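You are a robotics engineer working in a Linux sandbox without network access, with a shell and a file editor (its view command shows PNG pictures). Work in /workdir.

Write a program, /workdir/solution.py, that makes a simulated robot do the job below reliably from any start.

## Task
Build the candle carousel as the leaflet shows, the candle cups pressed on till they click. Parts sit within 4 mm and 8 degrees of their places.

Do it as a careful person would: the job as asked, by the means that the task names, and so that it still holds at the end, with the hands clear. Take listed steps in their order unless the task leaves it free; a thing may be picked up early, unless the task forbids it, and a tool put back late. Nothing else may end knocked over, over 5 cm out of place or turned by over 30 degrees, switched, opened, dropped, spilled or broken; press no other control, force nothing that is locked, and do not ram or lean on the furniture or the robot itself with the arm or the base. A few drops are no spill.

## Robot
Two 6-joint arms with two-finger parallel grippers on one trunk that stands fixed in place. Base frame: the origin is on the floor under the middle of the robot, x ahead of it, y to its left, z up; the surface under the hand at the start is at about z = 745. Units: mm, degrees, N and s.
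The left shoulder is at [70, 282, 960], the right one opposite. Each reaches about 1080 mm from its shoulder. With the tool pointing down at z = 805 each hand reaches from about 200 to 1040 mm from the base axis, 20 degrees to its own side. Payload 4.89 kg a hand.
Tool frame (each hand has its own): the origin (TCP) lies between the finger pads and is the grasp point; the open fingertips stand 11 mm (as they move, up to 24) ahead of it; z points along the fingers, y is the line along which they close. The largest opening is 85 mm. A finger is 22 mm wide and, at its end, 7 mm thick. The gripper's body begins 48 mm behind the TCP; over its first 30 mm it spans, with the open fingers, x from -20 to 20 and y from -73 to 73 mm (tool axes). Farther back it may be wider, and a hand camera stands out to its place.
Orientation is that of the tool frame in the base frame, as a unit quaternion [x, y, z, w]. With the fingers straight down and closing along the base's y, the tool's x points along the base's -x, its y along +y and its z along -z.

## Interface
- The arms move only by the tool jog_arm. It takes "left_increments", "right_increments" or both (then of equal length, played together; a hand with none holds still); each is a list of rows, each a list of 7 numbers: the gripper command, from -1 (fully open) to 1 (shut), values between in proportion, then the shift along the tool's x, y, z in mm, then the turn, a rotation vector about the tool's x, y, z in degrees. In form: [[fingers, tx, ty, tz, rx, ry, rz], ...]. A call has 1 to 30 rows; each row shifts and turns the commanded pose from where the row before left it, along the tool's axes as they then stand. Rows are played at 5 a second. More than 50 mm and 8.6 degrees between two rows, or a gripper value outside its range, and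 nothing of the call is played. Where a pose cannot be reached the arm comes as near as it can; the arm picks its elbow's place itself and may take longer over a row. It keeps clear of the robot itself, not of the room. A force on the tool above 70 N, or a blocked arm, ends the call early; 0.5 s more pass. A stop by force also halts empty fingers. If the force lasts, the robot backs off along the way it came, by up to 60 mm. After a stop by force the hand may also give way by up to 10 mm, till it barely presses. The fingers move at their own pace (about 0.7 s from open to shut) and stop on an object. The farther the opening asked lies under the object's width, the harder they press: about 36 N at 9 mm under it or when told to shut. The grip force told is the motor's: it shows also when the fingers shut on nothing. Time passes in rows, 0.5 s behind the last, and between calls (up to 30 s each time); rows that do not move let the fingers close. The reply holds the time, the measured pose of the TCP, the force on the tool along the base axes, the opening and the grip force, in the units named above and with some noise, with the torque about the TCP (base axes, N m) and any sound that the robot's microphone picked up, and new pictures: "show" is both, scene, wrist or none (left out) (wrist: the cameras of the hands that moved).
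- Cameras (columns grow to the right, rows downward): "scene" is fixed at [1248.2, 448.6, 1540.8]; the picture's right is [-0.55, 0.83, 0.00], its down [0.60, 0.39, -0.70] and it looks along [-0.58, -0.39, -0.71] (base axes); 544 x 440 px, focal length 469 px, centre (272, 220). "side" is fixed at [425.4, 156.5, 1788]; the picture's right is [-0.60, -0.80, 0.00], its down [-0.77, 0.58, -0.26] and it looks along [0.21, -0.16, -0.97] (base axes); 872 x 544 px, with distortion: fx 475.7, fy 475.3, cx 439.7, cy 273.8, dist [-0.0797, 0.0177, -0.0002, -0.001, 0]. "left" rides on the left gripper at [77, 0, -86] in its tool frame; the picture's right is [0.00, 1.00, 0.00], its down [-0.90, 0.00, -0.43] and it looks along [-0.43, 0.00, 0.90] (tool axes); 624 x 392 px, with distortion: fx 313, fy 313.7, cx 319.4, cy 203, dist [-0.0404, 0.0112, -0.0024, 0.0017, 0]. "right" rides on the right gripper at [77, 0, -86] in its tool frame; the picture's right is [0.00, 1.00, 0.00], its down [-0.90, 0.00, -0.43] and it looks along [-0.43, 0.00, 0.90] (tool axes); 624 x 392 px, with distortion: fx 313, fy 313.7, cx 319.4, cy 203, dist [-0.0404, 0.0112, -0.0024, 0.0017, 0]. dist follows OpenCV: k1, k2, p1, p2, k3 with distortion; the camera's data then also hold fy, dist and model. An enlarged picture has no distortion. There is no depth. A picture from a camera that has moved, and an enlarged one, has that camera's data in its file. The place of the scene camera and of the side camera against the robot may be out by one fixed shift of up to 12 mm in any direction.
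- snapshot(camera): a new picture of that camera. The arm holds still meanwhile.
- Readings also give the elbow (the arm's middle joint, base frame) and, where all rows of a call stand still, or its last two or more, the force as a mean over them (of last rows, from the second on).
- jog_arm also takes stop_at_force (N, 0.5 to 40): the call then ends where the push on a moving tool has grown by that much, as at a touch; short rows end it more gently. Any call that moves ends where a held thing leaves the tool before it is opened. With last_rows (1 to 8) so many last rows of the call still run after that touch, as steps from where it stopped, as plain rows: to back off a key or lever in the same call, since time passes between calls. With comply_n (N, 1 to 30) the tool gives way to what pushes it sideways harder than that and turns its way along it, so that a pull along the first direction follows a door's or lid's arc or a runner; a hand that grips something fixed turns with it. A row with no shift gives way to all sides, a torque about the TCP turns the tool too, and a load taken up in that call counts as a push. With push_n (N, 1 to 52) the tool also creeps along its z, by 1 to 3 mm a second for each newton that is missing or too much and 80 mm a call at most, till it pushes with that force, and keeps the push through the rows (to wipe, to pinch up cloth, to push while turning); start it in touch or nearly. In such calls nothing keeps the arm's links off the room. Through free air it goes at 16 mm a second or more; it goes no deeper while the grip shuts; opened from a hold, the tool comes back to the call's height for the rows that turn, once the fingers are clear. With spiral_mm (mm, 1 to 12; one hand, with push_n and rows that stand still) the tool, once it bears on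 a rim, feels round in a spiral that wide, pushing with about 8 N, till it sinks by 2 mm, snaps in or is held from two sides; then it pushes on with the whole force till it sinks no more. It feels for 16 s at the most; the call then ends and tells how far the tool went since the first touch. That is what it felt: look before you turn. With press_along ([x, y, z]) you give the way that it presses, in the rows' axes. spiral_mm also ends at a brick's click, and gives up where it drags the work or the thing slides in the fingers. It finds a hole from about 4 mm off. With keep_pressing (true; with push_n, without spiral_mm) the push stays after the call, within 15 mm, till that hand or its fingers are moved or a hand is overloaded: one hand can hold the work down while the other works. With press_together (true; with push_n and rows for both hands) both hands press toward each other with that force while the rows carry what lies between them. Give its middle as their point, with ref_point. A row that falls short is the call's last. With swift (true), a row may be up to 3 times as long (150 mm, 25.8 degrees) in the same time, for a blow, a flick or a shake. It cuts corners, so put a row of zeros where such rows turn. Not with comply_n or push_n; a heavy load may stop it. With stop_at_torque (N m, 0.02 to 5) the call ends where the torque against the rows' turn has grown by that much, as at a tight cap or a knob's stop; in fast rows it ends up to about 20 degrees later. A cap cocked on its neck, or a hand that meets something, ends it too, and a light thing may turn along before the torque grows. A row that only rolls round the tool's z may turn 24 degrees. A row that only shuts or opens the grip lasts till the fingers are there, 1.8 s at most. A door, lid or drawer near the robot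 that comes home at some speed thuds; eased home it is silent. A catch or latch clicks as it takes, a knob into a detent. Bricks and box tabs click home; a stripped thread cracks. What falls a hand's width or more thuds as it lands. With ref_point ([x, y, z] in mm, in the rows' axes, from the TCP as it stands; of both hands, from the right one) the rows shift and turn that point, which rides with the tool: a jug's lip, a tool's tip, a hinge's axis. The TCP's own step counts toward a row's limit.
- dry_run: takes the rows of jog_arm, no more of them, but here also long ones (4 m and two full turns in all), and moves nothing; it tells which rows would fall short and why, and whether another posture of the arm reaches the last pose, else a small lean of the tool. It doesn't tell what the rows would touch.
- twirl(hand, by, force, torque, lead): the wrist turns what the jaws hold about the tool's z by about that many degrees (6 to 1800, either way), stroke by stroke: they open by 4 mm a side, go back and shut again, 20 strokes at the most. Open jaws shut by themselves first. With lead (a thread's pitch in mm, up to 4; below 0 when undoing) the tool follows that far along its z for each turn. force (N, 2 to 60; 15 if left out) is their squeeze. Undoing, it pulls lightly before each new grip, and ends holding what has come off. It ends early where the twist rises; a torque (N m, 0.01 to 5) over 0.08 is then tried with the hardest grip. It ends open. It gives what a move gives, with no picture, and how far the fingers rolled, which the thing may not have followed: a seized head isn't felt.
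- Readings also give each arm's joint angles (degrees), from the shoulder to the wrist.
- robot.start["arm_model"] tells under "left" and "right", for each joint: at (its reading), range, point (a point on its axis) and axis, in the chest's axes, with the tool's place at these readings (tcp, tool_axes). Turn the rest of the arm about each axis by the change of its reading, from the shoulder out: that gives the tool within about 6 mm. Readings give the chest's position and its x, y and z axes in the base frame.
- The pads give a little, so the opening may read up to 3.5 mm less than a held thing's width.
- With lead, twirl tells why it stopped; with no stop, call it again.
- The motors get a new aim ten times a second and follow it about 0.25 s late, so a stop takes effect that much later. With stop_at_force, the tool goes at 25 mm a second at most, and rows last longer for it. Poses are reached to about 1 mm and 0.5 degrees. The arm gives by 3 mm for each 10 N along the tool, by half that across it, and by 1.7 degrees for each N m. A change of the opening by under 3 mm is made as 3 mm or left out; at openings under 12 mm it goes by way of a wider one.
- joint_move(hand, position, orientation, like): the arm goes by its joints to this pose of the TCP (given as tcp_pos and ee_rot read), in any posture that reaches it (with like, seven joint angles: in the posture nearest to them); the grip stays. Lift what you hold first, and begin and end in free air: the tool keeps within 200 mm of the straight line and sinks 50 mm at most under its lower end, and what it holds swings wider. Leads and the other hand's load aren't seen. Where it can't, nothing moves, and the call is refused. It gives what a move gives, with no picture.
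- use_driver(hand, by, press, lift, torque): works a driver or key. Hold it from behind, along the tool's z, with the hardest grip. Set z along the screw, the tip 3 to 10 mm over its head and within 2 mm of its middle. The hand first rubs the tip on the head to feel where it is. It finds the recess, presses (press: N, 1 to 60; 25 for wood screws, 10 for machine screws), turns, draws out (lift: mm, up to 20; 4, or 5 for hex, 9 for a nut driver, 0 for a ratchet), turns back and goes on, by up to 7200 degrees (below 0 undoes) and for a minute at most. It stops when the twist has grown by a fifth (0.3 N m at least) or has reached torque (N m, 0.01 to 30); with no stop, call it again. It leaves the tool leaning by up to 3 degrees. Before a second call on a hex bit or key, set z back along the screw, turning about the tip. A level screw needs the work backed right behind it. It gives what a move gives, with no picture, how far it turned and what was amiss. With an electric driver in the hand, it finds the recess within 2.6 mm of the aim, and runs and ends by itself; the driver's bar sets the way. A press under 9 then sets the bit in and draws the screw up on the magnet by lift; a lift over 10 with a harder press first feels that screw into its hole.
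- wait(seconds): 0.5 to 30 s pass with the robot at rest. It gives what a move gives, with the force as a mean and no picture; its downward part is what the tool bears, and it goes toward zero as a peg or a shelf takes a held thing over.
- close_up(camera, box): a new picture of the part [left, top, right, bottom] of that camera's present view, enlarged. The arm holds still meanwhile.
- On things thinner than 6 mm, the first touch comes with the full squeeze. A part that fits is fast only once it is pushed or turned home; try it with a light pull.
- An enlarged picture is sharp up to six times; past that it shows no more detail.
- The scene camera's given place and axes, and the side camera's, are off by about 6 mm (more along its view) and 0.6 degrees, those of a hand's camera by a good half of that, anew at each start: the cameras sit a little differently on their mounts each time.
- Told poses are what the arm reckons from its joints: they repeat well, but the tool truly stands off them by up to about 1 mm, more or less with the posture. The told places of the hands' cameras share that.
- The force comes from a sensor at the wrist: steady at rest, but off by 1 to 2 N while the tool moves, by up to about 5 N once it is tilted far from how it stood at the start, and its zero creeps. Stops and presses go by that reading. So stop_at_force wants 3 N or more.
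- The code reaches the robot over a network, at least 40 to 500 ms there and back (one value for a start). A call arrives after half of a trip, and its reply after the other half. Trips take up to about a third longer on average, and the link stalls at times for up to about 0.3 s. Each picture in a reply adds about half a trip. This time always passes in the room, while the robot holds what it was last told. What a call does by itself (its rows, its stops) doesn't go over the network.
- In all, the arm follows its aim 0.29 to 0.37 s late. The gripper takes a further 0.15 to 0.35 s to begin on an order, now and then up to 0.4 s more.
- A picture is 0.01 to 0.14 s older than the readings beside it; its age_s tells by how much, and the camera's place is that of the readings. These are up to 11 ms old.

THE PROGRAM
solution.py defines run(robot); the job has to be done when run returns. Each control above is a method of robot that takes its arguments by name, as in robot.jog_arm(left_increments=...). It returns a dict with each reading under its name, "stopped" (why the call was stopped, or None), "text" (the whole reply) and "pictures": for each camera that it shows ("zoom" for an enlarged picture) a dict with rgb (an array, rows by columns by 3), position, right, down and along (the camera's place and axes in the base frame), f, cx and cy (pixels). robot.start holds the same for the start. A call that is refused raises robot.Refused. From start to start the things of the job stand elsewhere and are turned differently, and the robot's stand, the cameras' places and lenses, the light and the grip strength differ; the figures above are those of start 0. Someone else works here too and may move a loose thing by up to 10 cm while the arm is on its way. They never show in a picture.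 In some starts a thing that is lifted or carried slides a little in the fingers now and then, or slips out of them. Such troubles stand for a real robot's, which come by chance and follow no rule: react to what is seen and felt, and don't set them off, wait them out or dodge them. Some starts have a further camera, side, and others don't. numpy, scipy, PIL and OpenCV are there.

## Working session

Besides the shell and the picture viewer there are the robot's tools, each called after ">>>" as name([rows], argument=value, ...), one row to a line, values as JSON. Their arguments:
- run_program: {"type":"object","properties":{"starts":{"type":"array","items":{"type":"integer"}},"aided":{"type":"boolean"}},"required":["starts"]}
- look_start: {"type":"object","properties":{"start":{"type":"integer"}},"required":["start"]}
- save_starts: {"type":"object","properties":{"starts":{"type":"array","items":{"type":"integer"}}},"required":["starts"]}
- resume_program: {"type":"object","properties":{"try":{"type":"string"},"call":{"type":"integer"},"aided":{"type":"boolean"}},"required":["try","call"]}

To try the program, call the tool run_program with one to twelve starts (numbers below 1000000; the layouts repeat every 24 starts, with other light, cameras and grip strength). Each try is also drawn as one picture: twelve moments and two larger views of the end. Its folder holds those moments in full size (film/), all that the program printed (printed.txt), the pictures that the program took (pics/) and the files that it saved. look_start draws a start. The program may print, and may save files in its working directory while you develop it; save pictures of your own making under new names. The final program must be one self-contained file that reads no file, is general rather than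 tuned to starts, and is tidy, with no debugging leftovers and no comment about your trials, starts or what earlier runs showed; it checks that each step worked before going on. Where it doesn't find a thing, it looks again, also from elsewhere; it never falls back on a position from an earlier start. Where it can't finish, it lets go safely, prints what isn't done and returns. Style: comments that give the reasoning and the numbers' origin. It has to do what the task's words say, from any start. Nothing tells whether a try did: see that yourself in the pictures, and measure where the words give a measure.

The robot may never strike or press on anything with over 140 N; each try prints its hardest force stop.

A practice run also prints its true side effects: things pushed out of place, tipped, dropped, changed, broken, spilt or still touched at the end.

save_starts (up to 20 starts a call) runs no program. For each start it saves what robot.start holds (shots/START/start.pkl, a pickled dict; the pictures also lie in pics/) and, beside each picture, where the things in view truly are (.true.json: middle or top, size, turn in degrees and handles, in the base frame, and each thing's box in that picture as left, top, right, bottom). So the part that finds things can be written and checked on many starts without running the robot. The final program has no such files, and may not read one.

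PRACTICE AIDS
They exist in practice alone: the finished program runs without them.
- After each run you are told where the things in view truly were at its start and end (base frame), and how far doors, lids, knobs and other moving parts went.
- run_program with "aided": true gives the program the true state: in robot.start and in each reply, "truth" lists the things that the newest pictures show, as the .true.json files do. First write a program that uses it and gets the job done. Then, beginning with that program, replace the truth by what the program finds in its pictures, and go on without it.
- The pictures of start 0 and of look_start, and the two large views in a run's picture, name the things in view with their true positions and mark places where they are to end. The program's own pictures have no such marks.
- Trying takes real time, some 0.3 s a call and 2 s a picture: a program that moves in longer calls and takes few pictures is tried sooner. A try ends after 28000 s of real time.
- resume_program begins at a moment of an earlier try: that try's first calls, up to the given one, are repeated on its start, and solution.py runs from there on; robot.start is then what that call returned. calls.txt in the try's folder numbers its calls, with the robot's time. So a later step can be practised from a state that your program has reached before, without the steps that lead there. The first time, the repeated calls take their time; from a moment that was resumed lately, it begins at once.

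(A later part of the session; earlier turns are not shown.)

```bash
cd /workdir && cat src/f_room.py src/g_layout.py
```

```text
# ---------------------------------------------------------------------------------------------
# What is where, and how an arm gets about between it.
# ---------------------------------------------------------------------------------------------

MARGIN = 10.0  # free space round the hand on its travels; it cuts corners a little
TIGHTEST = 1.5  # the least gap on slow moves: places are known to about 1 mm
GROUND_GRACE = 1.5  # A fingertip that brushes the mat upsets nothing, so gaps to the ground count as this much wider.


class Thing:
    """A part or a fixture. A part in the carousel has a parent, and rides with it."""

    def __init__(self, kind, shape, t):
        self.kind, self.shape, self.pose = kind, shape, t
        self.parent = self.seat = None
        self.tries = 0

    @property
    def centre(self):
        return move(self.pose, self.shape.middle)

    def outline(self, margin=0.0):
        """A few points round the thing, for a camera to aim at."""
        points = self.shape.corners[::len(self.shape.corners) // 40 + 1]
        return move(self.pose, points + margin * unit(points - self.shape.middle))

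    def touches(self, other):
        return self.shape.nearest(move(inv(self.pose) @ other.pose, other.shape.points)[None], 2)[0] < 2

    def rides_on(self, other):
        return self.parent is not None and (self.parent is other or self.parent.rides_on(other))


class Room:
    def __init__(self, arms, mat):
        self.arms = arms
        self.parts = []  # the base and the parts that are known, but for one in a hand
        # Until they have been looked at, the leaflet may be anywhere behind the mat, and the 140 mm spindle anywhere.
        self.leaflet = box("white", (160, 600), (-500, 500), (-10, 330), 100).placed(mat)
        self.clutter = 160.0
        self.lay_out(mat)

    def lay_out(self, mat):
        self.mat = mat
        self.fixtures = [Thing("fixture", shape, mat @ t) for shape, t in FIXTURES]
        self.ground = (MAT + TABLE).placed(mat)
        self.walls = WALLS.placed(mat)

    def things(self, *but):
        return [thing for thing in self.fixtures + self.parts if thing not in but]

    def blockers(self, *but):
        return [(thing.shape, thing.pose) for thing in self.things(*but)]

    def set_pose(self, thing, t):
        change = t @ inv(thing.pose)
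        for other in self.parts:
            if other is thing or other.rides_on(thing):
                other.pose = change @ other.pose

    def floor(self, points):
        """The height of the mat or the table under each point."""
        local = move(inv(self.mat), points)
        on_mat = np.all(np.abs(local[..., :2]) <= MAT.high[:2], -1)
        return self.mat[2, 3] - MAT_THICKNESS * ~on_mat

    def elbow_room(self, arm, tools):
        """Quick test of many tool poses: the free space between the arm's links and walls, table and leaflet."""
        q, balls = arm.kin.solve(tools)
        good = arm.kin.usable(q)
        gaps = np.full(len(tools), -99.0)
        gaps[good] = np.min([shape.nearest(balls[good], 2 * BALL) for shape in (self.walls, self.ground, self.leaflet)], 0) - BALL
        return gaps

    def above_clutter(self, tools, opening, held=None):
        """Whether hand and load pass over any loose part, even one that has been moved since it was seen."""
        points = gripper(round(opening)).corners
        if held:
            points = np.vstack([points, move(held[1], held[0].shape.corners)])
        return (points @ tools[:, 2, :3].T + tools[:, 2, 3]).min(0) >= self.mat[2, 3] + self.clutter

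    def gaps(self, arm, tools, opening, held=None, things=None, touching=()):
        """The free space round arm, hand and load at each tool pose, up to 15 mm; -99 if out of reach.

        things: what to keep clear of, if not all. The load may touch the ground and those in `touching`.
        """
        cap = 15.0
        gaps = self.elbow_room(arm, tools)
        good = gaps > -99
        if not good.any():
            return gaps
        tools = tools[good]
        hand = gripper(round(opening))
        outline = move_each(tools, np.vstack([hand.points[::3], hand.corners]))
        balls = arm.kin.solve(tools)[1]
        found = [gaps[good], self.ground.nearest(outline, cap) + GROUND_GRACE]
        found += [shape.nearest(outline, cap) for shape in (self.walls, self.leaflet)]
        if held:
            found.append(self.leaflet.nearest(move_each(tools @ held[1], held[0].shape.corners), cap) + MARGIN / 2)
        for other in self.arms:
            if other is not arm:
                theirs = np.vstack([other.kin.solve(other.at[None])[1][0], move(other.at, hand.corners)])
                mine = np.concatenate([balls, move_each(tools, hand.corners)], 1)
                found.append(norm(mine[:, :, None] - theirs).min((1, 2)) - 2 * BALL - MARGIN)
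        back = inv(tools)
        for thing in self.things() if things is None else things:
            size, centre = thing.shape.radius + cap, thing.centre
            if norm(balls - centre).min() < size + BALL:
                found.append(thing.shape.nearest(move(inv(thing.pose), balls), cap + BALL) - BALL)
            bodies = [(hand, back)]
            if held and thing not in touching:
                bodies.append((held[0].shape, inv(held[1]) @ back))
            for body, frames in bodies:
                near = body.nearest(move_each(frames, centre[None]), size) < size
                if near.any():
                    found.append(np.full(len(tools), cap))
                    found[-1][near] = body.nearest(move_each(frames[near] @ thing.pose, thing.shape.points), cap)
        gaps[good] = np.min(found, 0)
        return gaps

    def shaft(self, arm, tool, way, opening, things, held=None, touching=(), least=TIGHTEST):
        """The straight move from a tool pose into free air, and the tightest gap on it (-99 if under `least`)."""
        moves = np.r_[0, 3, 6, np.arange(10, 220, 10)][:, None] * way
        tools = np.array([shift(m) @ tool for m in moves])
        high = self.above_clutter(tools, opening, held)
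        tightest = np.inf
        for first, last in ((0, 4), (4, 11), (11, 17), (17, len(moves))):
            for k, gap in enumerate(self.gaps(arm, tools[first:last], opening, held, things, touching), first):
                tightest = min(tightest, gap)
                if tightest < least:
                    return moves[k], -99.0
                if high[k] and gap >= MARGIN and self.gaps(arm, tools[k:k + 1], opening, held, touching)[0] >= MARGIN:
                    return moves[k], tightest
        return moves[-1], -99.0

    def free_leg(self, arm, a, b, opening):
        """Rows for a straight move through free air, or None. Near an end that is low or tight, the way may be so too."""
        path = np.array([a, *arm.kin.glide(a, b)])
        low = ~self.above_clutter(path, opening, arm.held)
        if np.any(low & (norm(path[:, :2, 3] - a[:2, 3]) > 30) & (norm(path[:, :2, 3] - b[:2, 3]) > 30)):
            return None
        for measure in (lambda: self.elbow_room(arm, path), lambda: self.gaps(arm, path, opening, arm.held)):
            gaps = measure()
            rising, sinking = (np.cumprod(g < MARGIN - 1).astype(bool) & (g >= max(g[0], -20) - 1) for g in (gaps, gaps[::-1]))
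            if not np.all(((gaps >= MARGIN - 1) | rising | sinking[::-1])[2:]):
                return None
        return thinned(a, list(path[1:]))

    def route(self, arm, goal, opening):
        """Rows that take the tool through free air to the goal, as directly as may be; None if there is no way.

        A detour has a corner near each end: higher up, drawn toward the shoulder, or farther from the walls.
        """
        def detours(t):
            back = unit((arm.kin.shoulder - t[:3, 3]) * [1, 1, 0])
            inward = -self.mat[:3, 1] * np.sign(move(inv(self.mat), t[:3, 3])[1])
            lifts = max(arm.aim[2, 3], goal[2, 3]) - t[2, 3] + np.array([0, 30, 70, 120, 180, 260])
            moves = np.array(corners([0, *lifts], (0, 60, 200), (0, 60, 140))) @ [Z, back, inward]
            vias = np.array([shift(m) @ t for m in np.unique(moves, axis=0)])
            vias = vias[self.above_clutter(vias, opening, arm.held) & (self.elbow_room(arm, vias) > MARGIN)]
            return vias[self.gaps(arm, vias, opening, arm.held) >= MARGIN]

        if self.gaps(arm, goal[None], opening, arm.held)[0] < 0:
            return None
        direct = self.free_leg(arm, arm.aim, goal, opening)
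        if direct:
            return direct
        firsts, lasts = detours(arm.aim), detours(goal)
        a, b = firsts[:, None, :3, 3], lasts[None, :, :3, 3]
        lengths = norm(a - arm.aim[:3, 3]) + norm(b - a) + norm(goal[:3, 3] - b)
        first_leg = functools.lru_cache(None)(lambda i: self.free_leg(arm, arm.aim, firsts[i], opening))
        last_leg = functools.lru_cache(None)(lambda k: self.free_leg(arm, lasts[k], goal, opening))
        for _ in range(150):
            if not np.isfinite(lengths).any():
                break
            i, k = np.unravel_index(lengths.argmin(), lengths.shape)
            if not first_leg(i):
                lengths[i] = np.inf
            elif not last_leg(k):
                lengths[:, k] = np.inf
            elif middle := self.free_leg(arm, firsts[i], lasts[k], opening):
                return first_leg(i) + middle + last_leg(k)
            else:  # Ways close to a blocked one are likely to be blocked too.
                lengths += 50 * (norm(a - a[i]) < 50) + 50 * (norm(b - b[:, k]) < 50)
                lengths[i, k] = np.inf
        return None

    def outlooks(self, arm, points, turns, count, opening, but=(), distances=(150, 190, 240, 300, 380)):
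        """Up to `count` tool poses from which the hand camera sees these points well, from different sides.

        turns: the tool's orientations to choose from, the favourite first.
        but: the things that the points belong to.
        """
        centre = (points.min(0) + points.max(0)) / 2
        lens, camera = arm.lens, CAMERA @ arm.mount
        rays = unit(corners(np.linspace(-0.6, 0.6, 5), np.linspace(-0.45, 0.45, 5), [1]))
        spots = move(camera, np.concatenate([d * rays for d in distances]))
        tools = np.array([pose(r[:3, :3], centre - r[:3, :3] @ spot) for r in turns for spot in spots])
        merit = -np.repeat(np.minimum(np.arange(len(turns)), 1) * 0.5, len(spots))
        good = self.above_clutter(tools, opening, arm.held) & (self.elbow_room(arm, tools) > MARGIN)
        tools, merit = tools[good], merit[good]
        if not len(tools):
            return []
        local = move_each(inv(tools), points).reshape(-1, 3)
        q = move(inv(camera), local)
        seen = np.all(np.abs(q[:, :2]) < q[:, 2:] * np.array(lens["rgb"].shape[1::-1]) * 0.46 / lens["f"], 1)
        for shape, t in [(fingers(round(opening)), np.eye(4))] + ([(arm.held[0].shape, arm.held[1])] if arm.held else []):
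            seen[seen] = ~shape.hides(move(inv(t), local[seen]), move(inv(t), camera[:3, 3]), 2)
        eyes = (tools @ camera)[:, :3, 3]
        seen = seen.reshape(len(tools), -1)
        merit += 2 * seen.mean(1) - norm(eyes - centre) / 400
        merit[seen.mean(1) < 0.4] = -np.inf
        chosen, checked, blockers = [], np.zeros(len(tools), bool), self.blockers(*but)
        while len(chosen) < count and np.isfinite(merit).any():
            apart = np.min([np.full(len(eyes), 35.0)] + [angle_between(eyes - centre, eyes[k] - centre) for k in chosen], 0)
            merit[apart < 10] = -np.inf
            order = [k for k in np.argsort(-merit - apart / 35) if np.isfinite(merit[k])]
            if order and checked[order[0]]:
                chosen.append(order[0])
                continue
            some = [k for k in order if not checked[k]][:8]  # The slow tests are run on the best few alone.
            checked[some] = True
            for k, gap in zip(some, self.gaps(arm, tools[some], opening, arm.held)):
                merit[k] -= np.inf if gap < MARGIN else 2 * np.mean(seen[k] & hidden(points, eyes[k], blockers))
        return [tools[k] for k in chosen]


# ---------------------------------------------------------------------------------------------
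# Finding the mat and the leaflet, and how a hand camera truly sits.
# ---------------------------------------------------------------------------------------------

def whole_view(picture):
    """A view from a camera's whole picture, with the lens distortion taken out."""
    if picture.get("dist") is None:
        return View(picture)
    lens, plain = (np.array([[picture["f"], 0, picture["cx"]], [0, fy, picture["cy"]], [0, 0, 1]])
                   for fy in (picture.get("fy", picture["f"]), picture["f"]))
    return View({**picture, "rgb": cv2.undistort(picture["rgb"], lens, np.array(picture["dist"]), None, plain)})


def find_mat(views):
    """The mat's pose to about 10 mm, or None: a teal oblong with the base near its middle, in a plan of the room."""
    cell, height = 8.0, TABLE_HEIGHT + MAT_THICKNESS
    plan = np.array(corners(np.arange(-300, 1600, cell), np.arange(-1300, 1300, cell), [height]))
    teal = np.zeros(len(plan), bool)
    for view in views:
        light, red, blue = sample(tones(cv2.blur(view.rgb, (3, 3))), view.project(plan)).T
        teal |= view.sees(plan) & (red < -0.12) & (np.abs(blue) < -0.45 * red) & (light < 5.05)
    plan = plan.reshape(len(np.unique(plan[:, 0])), -1, 3)
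    steps = np.arange(-62, 63) * cell
    best, found = 0.25 * np.prod(2 * MAT.high[:2] / cell), None
    for yaw in np.arange(-90, 90, 1.5):
        local = move(turn(Z, -yaw), corners(steps, steps, [0]))
        outside = np.max(np.abs(local[:, :2]) - MAT.high[:2], 1)
        wanted = np.where((outside < 0) & (norm(local - BASE_ON_MAT[:3, 3]) > BASE.high[0]), 1.0, -1.0) * (outside < 40)
        score = cv2.filter2D(teal.reshape(plan.shape[:2]).astype(np.float32), -1, wanted.reshape(len(steps), -1),
                             borderType=cv2.BORDER_CONSTANT)
        if score.max() > best:
            best, found = score.max(), shift(plan.reshape(-1, 3)[score.argmax()]) @ turn(Z, yaw)
    return found


def fit_mount(base, doubt, views):
    """How a hand camera sits on its mount, and where the base is, from views of the base.

    The base stands still while the hand turns about it, so only the true mount agrees with all views.
    doubt: how many mm the base's given height may be out.
    """
    guess, prior, mount = base, belief((15, 15, doubt), (0.1, 0.1, 5)), np.eye(4)
    for view in views:
        view.camera = view.told
    for reach in (18, 14, 10, 7, 5, 5, 3, 3, 2, 2, 1.2, 1.2, 0.7, 0.7, 0.5):
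        info, pull = np.zeros((12, 12)), np.zeros(12)
        info[:6, :6], info[6:, 6:] = prior, belief(4, 0.5)
        pull[:6], pull[6:] = prior @ offset(guess, base), info[6:, 6:] @ offset(np.eye(4), mount)
        for view in views:
            pivot, rot = base[:3, 3], view.camera[:3, :3]
            h, g = edge_terms(*visible_edges(BASE, base, view), base, view, reach, pivot)
            # Moving the camera looks the same as moving the base the other way.
            effect = np.block([[rot, -skew(pivot - view.eye) @ rot], [np.zeros((3, 3)), rot]])
            rows = np.hstack([np.eye(6), -effect])
            info, pull = info + rows.T @ h @ rows, pull + rows.T @ g
        step = np.linalg.solve(info, pull)
        base = nudged(base, step[:6], base[:3, 3])
        mount = mount @ nudged(np.eye(4), step[6:], np.zeros(3))
        for view in views:
            view.camera = view.told @ mount
    return mount, base


def stereo_points(a, b):
    """Where the features that two views share lie in space."""
    sift = cv2.SIFT_create(contrastThreshold=0.02)
    (spots_a, looks_a), (spots_b, looks_b) = (sift.detectAndCompute(cv2.cvtColor(v.rgb, cv2.COLOR_RGB2GRAY), None)
                                              for v in (a, b))
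    if min(len(spots_a), len(spots_b)) < 2:
        return np.zeros((0, 3))
    pairs = np.array([(spots_a[m.queryIdx].pt, spots_b[m.trainIdx].pt)
                      for m, second in cv2.BFMatcher().knnMatch(looks_a, looks_b, k=2)
                      if m.distance < 0.8 * second.distance]).reshape(-1, 2, 2)
    u, v = a.rays(pairs[:, 0]), b.rays(pairs[:, 1])
    square = np.cross(u, v)
    depth = np.sum(np.cross(b.eye - a.eye, v) * square, 1) / np.maximum(norm(square) ** 2, 1e-9)
    meet = np.abs(unit(square) @ (b.eye - a.eye)) < 1.5
    return (a.eye + depth[:, None] * u)[meet & (depth > 0)]


def find_leaflet(views, mat):
    """The room that the leaflet and its easel take up, or None. Its print gives points on its plane."""
    points = move(inv(mat), np.vstack([np.zeros((0, 3))] + [stereo_points(*two) for two in itertools.combinations(views, 2)]))
    points = points[np.all((points > [140, -450, 15]) & (points < [550, 450, 300]), 1)]
    if len(points) < 60:
        return None
    a, b, c = points[np.random.default_rng(0).integers(len(points), size=(3, 200))]
    normals = unit(np.cross(b - a, c - a))
    flat = (np.abs(normals @ points.T - np.sum(normals * a, 1, keepdims=True)) < 3) & (np.abs(normals[:, 2:] - 0.5) < 0.3)
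    points = points[flat[flat.sum(1).argmax()]]
    if len(points) < 50:
        return None
    middle = points.mean(0)
    normal = np.linalg.svd(points - middle, full_matrices=False)[2][2]
    side = unit(np.cross(Z, normal))
    up = np.cross(normal, side) * np.sign(np.cross(normal, side)[2])
    foot = middle - up * (middle[2] + MAT_THICKNESS) / up[2]
    # The sheet is 420 mm wide and reaches 305 mm up the slope; the print ends 10 mm short of its sides.
    first, last = np.percentile((points - foot) @ side, [0.5, 99.5])
    ends = (min(last + 10 - 420, first - 10), max(first - 10 + 420, last + 10))
    section = [0 * Z, 305 * up, 200 * unit(up * [1, 1, 0])]
    return hull("white", [foot + end * side + p for end in ends for p in section], 50).placed(mat)
```

```bash
cd /workdir && cat src/h_find.py
```

```text
# ---------------------------------------------------------------------------------------------
# Finding loose parts: colour proposes, edges decide.
# ---------------------------------------------------------------------------------------------

# Each paint's tones less the mat's, and their spread over light and shade, as measured on the parts.
# Taking off the mat's tones takes off the camera's brightness and colour cast.
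PAINTS = {"teal": ((0, 0, 0), (0.35, 0.04, 0.04)),
          "white": ((0.58, 0.295, 0.012), (0.28, 0.03, 0.032)),
          "beige": ((0.55, 0.34, -0.075), (0.4, 0.035, 0.03)),
          "brass": ((-0.05, 0.43, -0.65), (0.6, 0.2, 0.19)),
          "brown": ((-0.05, 0.5, -0.125), (0.3, 0.055, 0.06)),
          "wood": ((-0.05, 0.44, -0.22), (0.45, 0.075, 0.05)),
          "green": ((-0.32, -0.085, -0.205), (0.25, 0.05, 0.04)),
          "red": ((-0.4, 1.1, 0), (0.4, 0.24, 0.06))}  # Steel mirrors the mat and has no colour to go by.
TELLING_PAINT = {"cup": "brass", "spindle": "brass", "turntable": "white", "tree": "green", "candle": "red",
                 "hub": "brown", "vane": "beige", "finial": "brass"}

# The ways in which each part comes to rest. A vane looks nearly the same upside down, which is told apart
# from close by; it lies on its blade, leans on something, or stands on the end of its block.
ON_END = turn(Y, -90)
RESTS = {kind: [turn(Y, tilt) for tilt in tilts] for kind, tilts in
         {"cup": (0, 30, -30, 97, -97, 180), "spindle": (0, 92.7), "turntable": (0,), "tree": (0, 95, -95),
          "candle": (0, 90, -90), "hub": (0,), "finial": (0, 92, -92)}.items()}
RESTS["vane"] = [turn(Y, 8) @ turn(X, -27), turn(X, 33), turn(Y, -11) @ turn(X, 90), ON_END]


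def mat_tint(views, mat, blockers):
    """The mat's tones in the pictures of one camera."""
    points = move(mat, MAT.skin[MAT.skin[:, 5] > 0.9, :3])
    return np.median(np.vstack([sample(tones(view.rgb), view.project(points[view.sees(points, blockers)]))
                                for view in views]), 0)


class Evidence:
    """For one view: how much more each pixel looks like a paint than like what is known to be there."""

    def __init__(self, view, room, known):
        self.view = view
        self.tones = tones(cv2.pyrDown(view.rgb)) - view.tint.astype(np.float32)
        rows, columns = (np.arange(0, n, 2) for n in self.tones.shape[:2])
        uv = 2.0 * np.stack(np.meshgrid(columns, rows), -1).reshape(-1, 2) + 1
        floor = view.at_height(uv, room.mat[2, 3] - MAT_THICKNESS)

        def mask(inside):
            """Enlarged to the size of the tones, and grown a little, as no outline is exact."""
            grown = cv2.dilate(inside.reshape(len(rows), -1).astype(np.uint8), np.ones((3, 3)))
            return np.kron(grown, np.ones((2, 2), np.float32))[:len(self.tones), :self.tones.shape[1]]

        local = move(inv(room.mat), floor)
        on_mat = hidden(floor, view.eye, [(MAT, room.mat)])
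        beyond = np.any((local < TABLE.low) | (local > TABLE.high), 1, where=[True, True, False]) | (view.rays(uv)[:, 2] > 0)
        self.counts = 1 - mask(hidden(floor, view.eye, [*view.blockers, (room.leaflet, np.eye(4))]))
        self.backdrop = np.maximum.reduce([self.likeness("teal") * mask(on_mat), self.likeness("white") * mask(~on_mat),
                                           0.3 + 0.4 * mask(beyond)])
        for shape, t in known:
            covered = hidden(floor, view.eye, [(shape, t)])
            if covered.any():
                own = self.likeness(*set(shape.paint))
                self.backdrop = np.maximum(self.backdrop, own * mask(covered))

    def likeness(self, *paints):
        """From 0 to 1, how much each pixel looks like one of these paints."""
        misses = [np.square((self.tones - mean) / spread) @ np.ones(3, np.float32)
                  for mean, spread in np.float32([PAINTS[paint] for paint in paints if paint in PAINTS])]
        return 1 / (1 + (np.min(misses, 0) / 6) ** 2)

    @functools.lru_cache(24)
    def chart(self, paints):
        return cv2.merge([(self.likeness(*paints) - self.backdrop) * self.counts, self.counts])

    def at(self, paints, points):
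        """The evidence at these points, from -1 to 1, and 1 where the view can tell at all."""
        return sample(self.chart(paints), self.view.project(points) / 2)


FLIP = shift(15 * Z) @ turn(X, 180)


def right_side_up(t, views, blockers):
    """A vane's pose, or the one that has it upside down if close views agree better with that."""
    shape = SHAPES["vane"]
    views = [view for view in views if view.scale(t[:3, 3]) > 3]
    if not views:
        return t
    poses = [fit(shape, guess, views, belief(1, 2), 1.2, blockers) for guess in (t, t @ FLIP)]
    return max(poses, key=lambda t: support(shape, t, views, blockers, 0.25) + 0.01 * t[2, 2])


class Sighting:
    """A part at a pose, with the share of its edges and of its colour that the views confirm."""

    def __init__(self, kind, t, edges, colour):
        self.kind, self.pose, self.edges, self.colour = kind, t, edges, colour
        self.centre = move(t, SHAPES[kind].middle)
        self.score = edges + 0.5 * colour

    def __bool__(self):
        return bool(self.edges > 0.45 and self.score > 0.65)


def overlap(shape, t, other, other_pose, slack):
    """Whether half of one shape lies inside the other, or within `slack` mm of it."""
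    if norm(move(t, shape.middle) - move(other_pose, other.middle)) > shape.radius + other.radius:
        return False
    return any(np.mean(a.distance(move(frame, b.skin[:, :3])) < slack) > 0.5
               for a, b, frame in ((shape, other, inv(t) @ other_pose), (other, shape, inv(other_pose) @ t)))


@functools.lru_cache(None)
def coloured_skin(shape):
    """Some 130 of a shape's skin points that have a colour, and its paints."""
    skin = shape.skin[np.isin(shape.paint, list(PAINTS))]
    return np.random.default_rng(0).permutation(skin)[:130], tuple(sorted(set(shape.paint)))


class Finder:
    """Looks through some views for parts; the things in `but` are not taken as known."""

    def __init__(self, room, views, but=()):
        known = room.blockers(*but)
        self.room, self.views, self.known = room, views, known
        self.evidence = functools.lru_cache(None)(lambda view: Evidence(view, room, known))
        self.random = np.random.default_rng(1)

    def best_views(self, point):
        near = point + np.array(corners((-12, 12), (-12, 12), (-6, 6)))
        merits = [view.sees(near).mean() ** 2 * view.scale(point) for view in self.views]
        return [self.views[k] for k in np.argsort(merits)[::-1][:4] if merits[k] > 0]

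    def colour(self, shape, poses, views):
        """For each pose: the evidence for the shape's paints, summed over its picture, and its mean."""
        skin, paints = coloured_skin(shape)
        points = move_each(poses, skin[:, :3]).astype(np.float32)
        total = np.zeros((len(poses), 2))
        for view in views:
            toward = np.einsum("ij,ijk->ik", unit(view.eye - points[:, 0]), poses[:, :3, :3])
            total += (np.maximum(toward @ skin[:, 3:].T, 0)[:, None] @ self.evidence(view).at(paints, points))[:, 0]
        return total[:, 0], total[:, 0] / np.maximum(total[:, 1], 3)

    def judge(self, kind, t, views=None):
        shape = SHAPES[kind]
        views = self.best_views(move(t, shape.middle)) if views is None else views
        return Sighting(kind, t, support(shape, t, views, self.known), self.colour(shape, t[None], views)[1][0])

    def seeds(self, paint, low, high):
        """Places where the views agree on a paint, the clearest first, in a box of the mat's frame."""
        xs, ys = np.arange(low[0], high[0], 3.0), np.arange(low[1], high[1], 3.0)
        # Parts lie on the table, the mat, a stand or the base, or on a disc of the carousel.
        discs = [part.pose[:3, 3] for part in self.room.parts if part.parent and part.kind in PEG_PERIOD]
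        heights = [-2, 7, 16, 26] + [disc[2] - self.room.mat[2, 3] + 13 for disc in discs]
        points = move(self.room.mat, np.stack(np.meshgrid(xs, ys, heights, indexing="ij"), -1))
        borne = points[..., 2] > self.room.floor(points)
        for k, disc in enumerate(discs, 4):
            borne[:, :, k] = norm(points[:, :, k] - disc) < 90
        total = sum((self.evidence(view).at((paint,), points) for view in self.views), np.zeros((*borne.shape, 2)))
        # Another part's paint in front of the place gives -0.3, and is not to count against it.
        layers = (total[..., 0] + 0.3 * total[..., 1]) / np.maximum(total[..., 1], 1.6) * borne
        layers = cv2.GaussianBlur(layers.astype(np.float32), (0, 0), 1.2).reshape(layers.shape)
        strength, points = layers.ravel(), points.reshape(-1, 3)
        order = np.flatnonzero(strength > 0.36)
        order = order[np.argsort(-strength[order])]
        while len(order):
            yield points[order[0]]
            order = order[norm((points[order] - points[order[0]]) * [1, 1, 0.3]) > 14]

    def guess(self, kind, rest, seed, views):
        """The pose near one way of resting that covers the most colour round a seed, by trial and selection."""
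        shape, random = SHAPES[kind], self.random
        own = shape.skin[shape.paint == TELLING_PAINT[kind], :3]
        # Round parts are listed lying both ways, so half a turn covers them.
        count, span, firm = (700, 2 * np.pi, 0.04) if kind == "vane" else (250, np.pi, 0.2)
        poses = np.tile(rest, (count, 1, 1))
        poses[:, :3, :3] = Rotation.from_euler("z", random.uniform(0, span, (count, 1))).as_matrix() @ rest[:3, :3]
        poses[:, :3, 3] = seed - np.einsum("ijk,ik->ij", poses[:, :3, :3], own[random.integers(len(own), size=count)])
        for size in shape.radius / 40 * np.array([5, 4, 3, 0, 0, 0, 0]) + [1.5, 1.2, 1, 1.5, 1, 0.7, 0]:
            feet = move_each(poses, shape.corners[::len(shape.corners) // 60 + 1])
            gap = (feet[..., 2] - self.room.floor(feet)).min(1)
            poses[:, 2, 3] -= np.minimum(gap, 0)
            askew = angle_between(poses[:, 2, :3], rest[2, :3])
            merit = self.colour(shape, poses, views)[0]
            merit -= np.abs(merit) * (firm * (askew / 25) ** 2 + 0.002 * np.clip(gap, 0, 20))
            poses = poses[np.tile(np.argsort(-merit)[:6], 25)]
            steps = random.normal(size=(len(poses), 6)) * size * np.r_[1, 1, 0.7, np.array([1, 1, 1.5]) / max(shape.radius, 25)]
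            steps[:6] = 0
            middles = move_each(poses, shape.middle[None])[:, 0]
            poses[:, :3, :3] = Rotation.from_rotvec(steps[:, 3:]).as_matrix() @ poses[:, :3, :3]
            poses[:, :3, 3] = middles + steps[:, :3] - poses[:, :3, :3] @ shape.middle
        return poses[0]

    def refine(self, kind, t, views, reach=3.0):
        """A pose fitted to the edges. The pegs of a disc are tried all round first."""
        shape = SHAPES[kind]
        if kind == "spindle" and reach > 2:  # Its colour gives only the place of its collar.
            collar = move(t, COLLAR_TOP * Z)
            turns = [turn(Z, a) @ RESTS[kind][1] for a in np.arange(0, 360, 2.5)] if t[2, 2] < 0.7 else [np.eye(4)]
            t = max((shift(collar) @ r @ shift(-COLLAR_TOP * Z) for r in turns), key=lambda t: support(shape, t, views[:2], slack=2))
        t = fit(shape, t, views, belief(3, 8), reach, self.known)
        if kind in PEG_PERIOD:
            turns = [t @ turn(Z, a) for a in np.arange(0, PEG_PERIOD[kind], 3)]
            t = max(turns, key=lambda t: support(shape, t, views, self.known, 1.0))
            t = fit(shape, t, views, belief(2, 3), 1.5, self.known)
        if kind == "vane" and reach > 2:
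            t = right_side_up(t, views, self.known)
        return self.judge(kind, t, views)

    def explain(self, kinds, seed):
        """Sightings of these kinds at a seed."""
        views = self.best_views(seed)
        guesses = [(kind, self.guess(kind, rest, seed, views)) for kind in kinds for rest in RESTS[kind]]
        covers = [self.colour(SHAPES[kind], t[None], views)[1][0] for kind, t in guesses]
        guesses = [guess for guess, cover in zip(guesses, covers) if cover > max(0.2, 0.6 * max(covers))]
        seen = [self.refine(kind, t, views) for kind, t in guesses]
        if all(s.edges < 0.6 for s in seen):  # The colour of a squat part tells where it is, but hardly which way it points.
            for kind, t in guesses:
                shape = SHAPES[kind]
                if shape.radius < 20 and abs(t[2, 2]) < 0.95:
                    turns = [turn_about(move(t, shape.middle), Z, a) @ t for a in range(0, 360, 15)]
                    seen.append(self.refine(kind, max(turns, key=lambda t: support(shape, t, views[:2], slack=1.8)), views))
        return seen

    def find(self, wanted, low, high):
        """The best sightings in a box of the mat's frame; `wanted` tells how many of each kind at most."""
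        seen = []
        for paint in sorted({TELLING_PAINT[kind] for kind in wanted}):
            # Cup and finial are both brass, so either is tried against the other.
            kinds = [kind for kind in KIT if TELLING_PAINT[kind] == paint and (kind in wanted or kind != "spindle")]
            fresh = (seed for seed in self.seeds(paint, low, high) if not any(
                s.edges > 0.6 and SHAPES[s.kind].distance(move(inv(s.pose), seed[None]))[0] < 9 for s in seen))
            for seed in itertools.islice(fresh, 4 + 3 * sum(wanted.get(kind, 0) for kind in kinds)):
                seen += filter(None, self.explain(kinds, seed))
        chosen = []
        for s in sorted(seen, key=lambda s: -s.score):
            taken = [(*other, 1) for other in self.known] + [(SHAPES[c.kind], c.pose, 5) for c in chosen]
            if (sum(c.kind == s.kind for c in chosen) < wanted.get(s.kind, 0)
                    and not any(overlap(SHAPES[s.kind], s.pose, *other) for other in taken)):
                chosen.append(s)
        return chosen
```

```bash
cd /workdir && cat src/i_plan.py
```

```text
# ---------------------------------------------------------------------------------------------
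# Choosing a grasp that serves both to take a part and to put it somewhere.
# ---------------------------------------------------------------------------------------------

# The turns about its z axis that leave a part as it was; round parts are tried every 15 degrees.
SPINS = {kind: np.arange(0, 360, {**PEG_PERIOD, "vane": 360}.get(kind, 15)) for kind in KIT}
# The widest stretch of a round part that the pads can get at: its diameter, and from and to which height.
BANDS = {"cup": (21, 7.5, 21), "spindle": (5, 30, 137), "turntable": (18, 6, 23), "tree": (21.8, 12, 20),
         "candle": (13.8, 1, 46), "hub": (19.8, 6, 23.5), "finial": (18, 0.7, 11)}
# Where else a part may be taken, the best place first.
BITE_SPOTS = {kind: np.outer([(low + high) / 2], Z) for kind, (_, low, high) in BANDS.items()}
BITE_SPOTS["vane"] = np.array([(0, 0, 7.5), (22, 0, 8), (48, 0, 8)])
STEEPEST = 80.0  # the tool's greatest tilt from upright; beyond it the wrist comes down to the table


class Grasp:
    """hold: the part's pose in the tool's frame. Grasps of a family differ only in where the pads lie."""

    def __init__(self, hold, width, opening, cost=0.0, family=0, rough=False):
        self.hold, self.width, self.opening, self.cost, self.family = hold, width, opening, cost, family
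        self.pitch, self.rough = angle_between(hold[:3, 2], -Z), rough
        # Shut farther than this, the fingers are empty. The pads give by 3.5 mm; in a rough grasp the part may twist too.
        self.narrowest = min(width - 3.7, 5.0 if rough else np.inf)


def grip_sites(kind):
    """Rows (frame with y along the line of closing, width, the points that pads can bear on, pitches)."""
    if kind == "vane":  # The block's sides; its ends, with one fingertip just short of the blade; its top and bottom.
        return [(shift(7.5 * Z) @ turn(X, roll) @ turn(Z, yaw + side), width,
                 np.array(corners(np.arange(-x, x + 1), [0], np.arange(-z, z + 1))), range(-180, 180, 15))
                for roll, yaw, width, x, z in ((0, 0, 11.1, 7, 7), (0, 90, 15.1, 5, 7), (90, 0, 15, 7, 5)) for side in (0, 180)]
    width, low, high = BANDS[kind]
    line = np.array(corners([0], [0], np.arange(low, high + 0.1)))
    steepest = 45 if kind in PEG_PERIOD else 90
    return [(np.eye(4), width, line, range(-steepest, steepest + 1, 15))]


def pad_places(points, width, patch, rot):
    """A few ways to lay the pads on a patch at one pitch, as (shift in the tool's frame, cost).

    The cost falls as the pads cover more. Besides the best way, there are those that
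    give up some of it to keep the fingertips back from whatever the part lies on.
    """
    tip, patch, points = fingertip(width), move(rot, patch), move(rot, points)
    shifts = np.array(corners(np.arange(-10 - patch[:, 0].max(), 10 - patch[:, 0].min()), [0],
                              tip - np.arange(patch[:, 2].min() + 2, patch[:, 2].max() + 12)))
    shifts = shifts[::len(shifts) // 1500 + 1]
    x, _, z = (patch + shifts[:, None]).transpose(2, 0, 1)
    covered = np.clip(np.minimum.reduce([11 - np.abs(x), tip - 0.5 - z, z - tip + 38]) / 3, 0, 1)
    size = covered.sum(1) ** (0.5 if len(patch) > 120 else 1)
    costs = 24 / np.clip(size, 1, 22) + 0.04 * np.abs(np.sum(covered * x, 1) / (covered.sum(1) + 1e-6))
    # Nothing that stands out beyond the patch may lie under a pad, and nothing may reach the palm.
    proud = points[np.abs(np.abs(points[:, 1]) - width / 2 - 8.5) < 8]
    x, _, z = (proud + shifts[:, None]).transpose(2, 0, 1)
    costs[np.any((np.abs(x) < 12) & (z < tip + 1), 1) | (size < 4.5)] = np.inf
    x, _, z = (points[::5] + shifts[:, None]).transpose(2, 0, 1)
    costs[np.any((np.abs(x) < 26) & (z < -40), 1)] = np.inf
    ahead = [side for side in move(rot, [X, -X, Z, -Z]) if side[2] > 0.1]
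    if len(patch) < 15 and abs(rot[2, 2]) < 0.6:  # To stand a short part up, the fingers have to clear its side and its foot.
        ahead += list(move(rot, [np.sign(rot[2, 0]) * X * share - Z for share in (0, 1)]))
    chosen = {int(np.argmin(costs - weight * shifts @ side)) for side in ahead for weight in (0.01, 0.12, 0.25, 0.45, 0.65, 1)}
    return [(shifts[k], costs[k]) for k in sorted(chosen) if np.isfinite(costs[k])]


@functools.lru_cache(None)
def grasps(kind):
    """All grasps of a kind of part. At no pitch the fingers come straight down on it."""
    shape, found, family = SHAPES[kind], [], 0
    for frame, width, patch, pitches in grip_sites(kind):
        for pitch, spin in itertools.product(pitches, range(0, PEG_PERIOD.get(kind, 15), 15)):
            family += 1
            rot, own = turn(Y, 180 + pitch), turn(Z, spin) @ inv(frame)
            steep = 0.4 * min(abs(pitch) / 45, 1.5) ** 2
            for at, cost in pad_places(move(own, shape.points), width, patch, rot):
                hold = shift(at) @ rot @ own
                for opening in (round(width + 13), round(width + 7)):
                    if gripper(opening).distance(move(hold, shape.points)).min() > 1:
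                        unseen = 0.6 * (move(hold, shape.middle)[0] > 18)  # A blade on the camera's side is out of view.
                        found.append(Grasp(hold, width, opening, cost + steep + unseen, family))
    return found


def crowding(gaps, least=TIGHTEST):
    """The cost of working with so little room."""
    return np.where(gaps < least, np.inf, np.maximum(5.5 - gaps, 0) ** 2 / 10)


def bites(points, places):
    """For each place (x, z) of the fingertips: the least and the greatest y of the points between the pads,
    and how far the hold is from square, as the tangent of the friction angle that it needs.

    That angle is the slant of the line between the two contacts, or of a face that the rim of a pad comes down on.
    """
    x, y, z = points.T
    depth = np.minimum(11 - np.abs(x - places[:, :1]), places[:, 1:] - z)
    sides, contacts, slopes = [], [], []
    for sign in (-1, 1):
        inner, actual, outer = (np.where(depth > margin, sign * y, -99).max(1) for margin in (2, 0, -1.5))
        near = (depth > 0) & (sign * y > actual[:, None] - 0.7)
        contacts.append([[np.where(near, way * v, -99).max(1) for way in (1, -1)] for v in (x, z)])
        sides.append(sign * actual)
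        slopes.append((outer - inner) / 3.5)
    apart = np.maximum(-(np.array(contacts[0]) + np.array(contacts[1])[:, ::-1]).min(1), 0)
    width = sides[1] - sides[0]
    return *sides, np.where(width > 1, np.maximum(norm(apart.T) / np.maximum(width, 1), np.max(slopes, 0)), np.inf)


def rough_grasps(room, arm, part, random):
    """Grasps that take a part as it lies, by whatever corners the hand can get at. They serve only to move it."""
    toward, spots = heading(part.centre - arm.kin.shoulder), BITE_SPOTS[part.kind]
    points = move(part.pose, part.shape.points[::len(part.shape.points) // 1200 + 1])
    places = np.array(corners(np.arange(-8, 9, 4), np.arange(-2, 9, 2)))
    rows, tools = [], []
    for family, ((aside, tilt), yaw, spot) in enumerate(itertools.product(
            [(0, 0), *corners(range(0, 360, 45), (13, 27)), (0, 42)], range(0, 180, 15), spots)):
        frame = shift(move(part.pose, spot)) @ leaning(toward + aside, tilt, yaw + random.uniform(0, 15))
        local = move(inv(frame), points)
        low, high, slant = bites(local[np.abs(local[:, 0]) < 21], places)
        for k in np.flatnonzero((slant < 0.62) & (high - low < 36)):
            tip = frame @ shift([places[k, 0], (low[k] + high[k]) / 2, places[k, 1] - fingertip(high[k] - low[k])])
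            cost = 4 + 4 * slant[k] + 0.05 * abs(places[k, 0]) + 0.15 * (8 - places[k, 1]) + norm(spot - spots[0]) / 15
            for side, slack in itertools.product((0, 180), (12, 6)):
                tools.append(tip @ turn(Z, side))
                rows.append((high[k] - low[k], 2 * np.ceil((high[k] - low[k] + slack) / 2), cost, 2 * family + side // 180))
    widths, openings, costs, families = np.reshape(rows, (-1, 4)).T
    tools, gaps = np.reshape(tools, (-1, 4, 4)), (openings - widths) / 2
    near = np.vstack([move(thing.pose, thing.shape.points) for thing in room.things(part)])
    near = near[norm(near - part.centre) < 70][::3]
    good = room.elbow_room(arm, tools) > MARGIN
    for opening in np.unique(openings):
        for some in np.array_split(np.flatnonzero(good & (openings == opening)), 10):
            hand = fingers(int(opening))
            gaps[some] = np.min([gaps[some], room.ground.nearest(move_each(tools[some], hand.points[::3]), 6) + GROUND_GRACE,
                                 hand.nearest(move_each(inv(tools[some]), np.vstack([near, points[::6]])), 6)], 0)
    totals = np.where(good, costs + crowding(gaps), np.inf)
    order = np.argsort(totals)[:np.isfinite(totals).sum()]
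    best = order[np.sort(np.unique(families[order], return_index=True)[1])][:200]
    return [Grasp(inv(tools[k]) @ part.pose, widths[k], int(openings[k]), costs[k], -1 - families[k], True) for k in best]


def squared(kind, hold, planned, width):
    """What has become of a rough hold: the pads' distance tells whether the part has twisted till it lies flat on them."""
    closing, centre = hold[1, :3], move(hold, BITE_SPOTS[kind][0])
    frame, flat, *_ = min(grip_sites(kind), key=lambda site: angle_between(site[0][:3, 1], closing) + 20 * abs(site[1] - width))
    if abs(width - planned) < abs(width - flat):
        return hold
    face = frame[:3, 1] if kind == "vane" else closing * [1, 1, 0]
    return shift(centre * [1, 0, 1]) @ swing(hold[:3, :3] @ face, Y) @ shift(-centre) @ hold


class Stance:
    """A tool pose with a part at a target, and the straight moves from there into free air, loaded and open."""

    def __init__(self, grasp, target, tool, lift, retreat):
        self.grasp, self.target, self.tool, self.lift, self.retreat = grasp, target, tool, lift, retreat

    def allows(self, tool):
        """Whether a corrected pose is near enough to do without new planning. It isn't once the part has slid."""
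        change = offset(tool, self.tool)
        return norm(change[:3]) < 5 and np.degrees(norm(change[3:])) < 5


class Stances:
    """For each grasp, the tool poses that have a part at any of some targets, and their costs.

    Costs start from what is quick to tell and only rise, so the slow tests are run on the cheapest alone.
    """

    def __init__(self, room, arm, part, options, targets, penalties=0.0, drop=0.0, least=TIGHTEST):
        """drop: from how high over the mat the part may be let go, where a finger would be under it."""
        self.room, self.arm, self.part, self.options, self.least = room, arm, part, options, least
        self.spins = len(SPINS[part.kind])
        poses = np.array([t @ turn(Z, a) for t in targets for a in SPINS[part.kind]])
        self.tools = poses @ inv([g.hold for g in options])[:, None]
        good = angle_between(self.tools[..., :3, 2], -Z) < STEEPEST
        self.gaps, raised = np.full(good.shape, -99.0), np.zeros(good.shape)
        for tools, fine, gaps, up, g in zip(self.tools, good, self.gaps, raised, options):
            outline = move_each(tools[fine], gripper(g.opening).corners)
            up[fine] = np.clip(room.mat[2, 3] + 2 - outline[..., 2].min(1, initial=np.inf), 0, drop)
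            tools[:, 2, 3] += up
            outline = outline + up[fine, None, None] * Z
            # Nor may the hand hang below the table's edge, where its camera would see nothing.
            over_table = outline[..., 2].min(1, initial=np.inf) - room.mat[2, 3] + MAT_THICKNESS
            gaps[fine] = np.minimum(room.ground.nearest(outline, 6), over_table) + GROUND_GRACE
        good &= self.gaps >= least
        good[good] = room.elbow_room(arm, self.tools[good]) > MARGIN
        self.gaps = np.minimum(self.gaps, [[(g.opening - g.width) / 2] for g in options])
        # An upright tool, a bent elbow and a wrist near its middle leave the most room for corrections.
        q = arm.kin.solve(self.tools[good])[0]
        self.costs = np.full(good.shape, np.inf)
        self.costs[good] = (0.3 * (angle_between(self.tools[good][:, :3, 2], -Z) / 45) ** 2 + np.maximum(35 - q[:, 2], 0) / 20
                            + 0.3 * np.abs(q[:, 5]) / 180 + np.maximum(np.abs(q[:, 5]) - 160, 0) / 10
                            + np.maximum(np.abs(q[:, 4] - 90) - 50, 0) / 20)
        self.costs += np.repeat(np.broadcast_to(penalties, len(targets)), self.spins) + raised / 4
        self.totals = self.costs + crowding(self.gaps, least)
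        self.tested, self.found = np.zeros(good.shape, bool), {}

    def settle(self, g):
        """The cheapest stance with one grasp if it has passed all tests; else runs the next test and gives None."""
        room, arm, part, grasp = self.room, self.arm, self.part, self.options[g]
        k = int(self.totals[g].argmin())
        if (g, k) in self.found:
            return self.found[g, k]
        others = room.things(part)
        if not self.tested[g, k]:
            some = [i for i in np.argsort(self.totals[g]) if np.isfinite(self.totals[g, i]) and not self.tested[g, i]][:10]
            self.tested[g, some] = True
            gap = room.gaps(arm, self.tools[g, some], grasp.opening, things=others)
        else:
            some, tool = k, self.tools[g, k]
            there = Thing(part.kind, part.shape, tool @ grasp.hold)
            touching = [thing for thing in others if there.touches(thing)]
            lift, gap = room.shaft(arm, tool, Z, grasp.width, others, (part, grasp.hold), touching, self.least)
            retreat, open_gap = None, -99.0
            # Open fingers leave in the plane of their pads: as steeply as that allows, or else backward.
            for way, things in ((unit(Z - tool[2, 1] * tool[:3, 1]), others + [there]), (-tool[:3, 2], others)):
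                if gap >= self.least > open_gap:
                    retreat, open_gap = room.shaft(arm, tool, way, grasp.opening, things, least=self.least)
            gap = min(gap, open_gap)
            self.found[g, k] = Stance(grasp, k // self.spins, tool, lift, retreat)
        self.gaps[g, some] = np.minimum(self.gaps[g, some], gap)
        self.totals[g] = self.costs[g] + crowding(self.gaps[g], self.least)
        return None


def cheapest(ends, limit=np.inf):
    """The cost and the stances of the best grasp for all these ends of a move, or None if it is over the limit."""
    options = ends[0].options
    own, families = np.array([g.cost for g in options]), np.array([g.family for g in options])
    weary = np.zeros(len(options))
    for _ in range(700):
        totals = own + sum(end.totals.min(1) for end in ends)
        g = int(np.argmin(np.where(totals < limit, totals + weary, np.inf)))
        if not totals[g] < limit:
            break
        stances = list(itertools.takewhile(bool, (end.settle(g) for end in ends)))
        if len(stances) == len(ends):
            return totals[g], stances
        # A grasp that holds up is tested to the end. Like grasps fail alike, so other families get a turn first.
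        weary[families == families[g]] += 0.03
        weary[g] = max(weary[g] - 0.15, -0.5)
    return None


def plan_move(room, part, options, handicaps, *targets):
    """(arm, stance for taking, stance for putting) to get a part to one of the targets, or None."""
    best, limit = None, np.inf
    for arm, handicap in sorted(handicaps.items(), key=lambda item: item[1]):
        hopeful = np.isfinite(Stances(room, arm, part, options, [part.pose]).totals).any(1)
        some = list(itertools.compress(options, hopeful))
        result = some and cheapest([Stances(room, arm, part, some, [part.pose]), Stances(room, arm, part, some, *targets)],
                                   limit - handicap)
        if result:
            best, limit = (arm, *result[1]), result[0] + handicap
    return best


def lay_bys(room, part, rests, base, random):
    """Poses in which to put a part down on free spots of the mat for a new grasp, and their costs.

    The costs have some noise, so that a second go at a part doesn't repeat the first.
    """
    grid = move(room.mat, corners(np.arange(-120, 81, 20), np.arange(-380, 381, 20), [0]))
    taken = np.vstack([move(thing.pose, thing.shape.points[::7]) for thing in room.things(part)])
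    free = np.array([norm(taken[:, :2] - spot[:2]).min() for spot in grid])
    away = norm(grid - base.pose[:3, 3])
    costs = np.maximum(75 - free, 0) / 20 + np.abs(away - 200) / 100
    costs[(free < norm(move(rests[0], part.shape.corners - part.shape.middle)[:, :2]).max() + 8) | (away < 150)] = np.inf
    spots, poses, penalties = [], [], []
    while np.isfinite(costs).any() and len(spots) < 6:
        spots.append((grid[costs.argmin()], costs.min()))
        costs[norm(grid - spots[-1][0]) < 70] = np.inf
    for (spot, cost), (rank, rest) in itertools.product(spots, enumerate(rests)):
        lying = shift(-move(rest, part.shape.middle) * [1, 1, 0] - move(rest, part.shape.corners)[:, 2].min() * Z) @ rest
        for yaw in np.arange(0, 360, 30) if part.kind in (*PEG_PERIOD, "vane") or rest[2, 2] < 1 else [0]:
            t = shift(spot) @ turn(Z, yaw) @ lying
            # The next grasp comes from the part's top, which had best lean toward the robot. A vane's leans to its left.
            top = np.cross(Z, t[:3, 0]) if part.kind == "vane" else t[:3, 2]
            poses.append(t)
            penalties.append(cost + 0.7 * rank + 1 + np.dot(top[:2], unit(spot[:2])) + random.uniform(0, 0.5))
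    return poses, penalties
```

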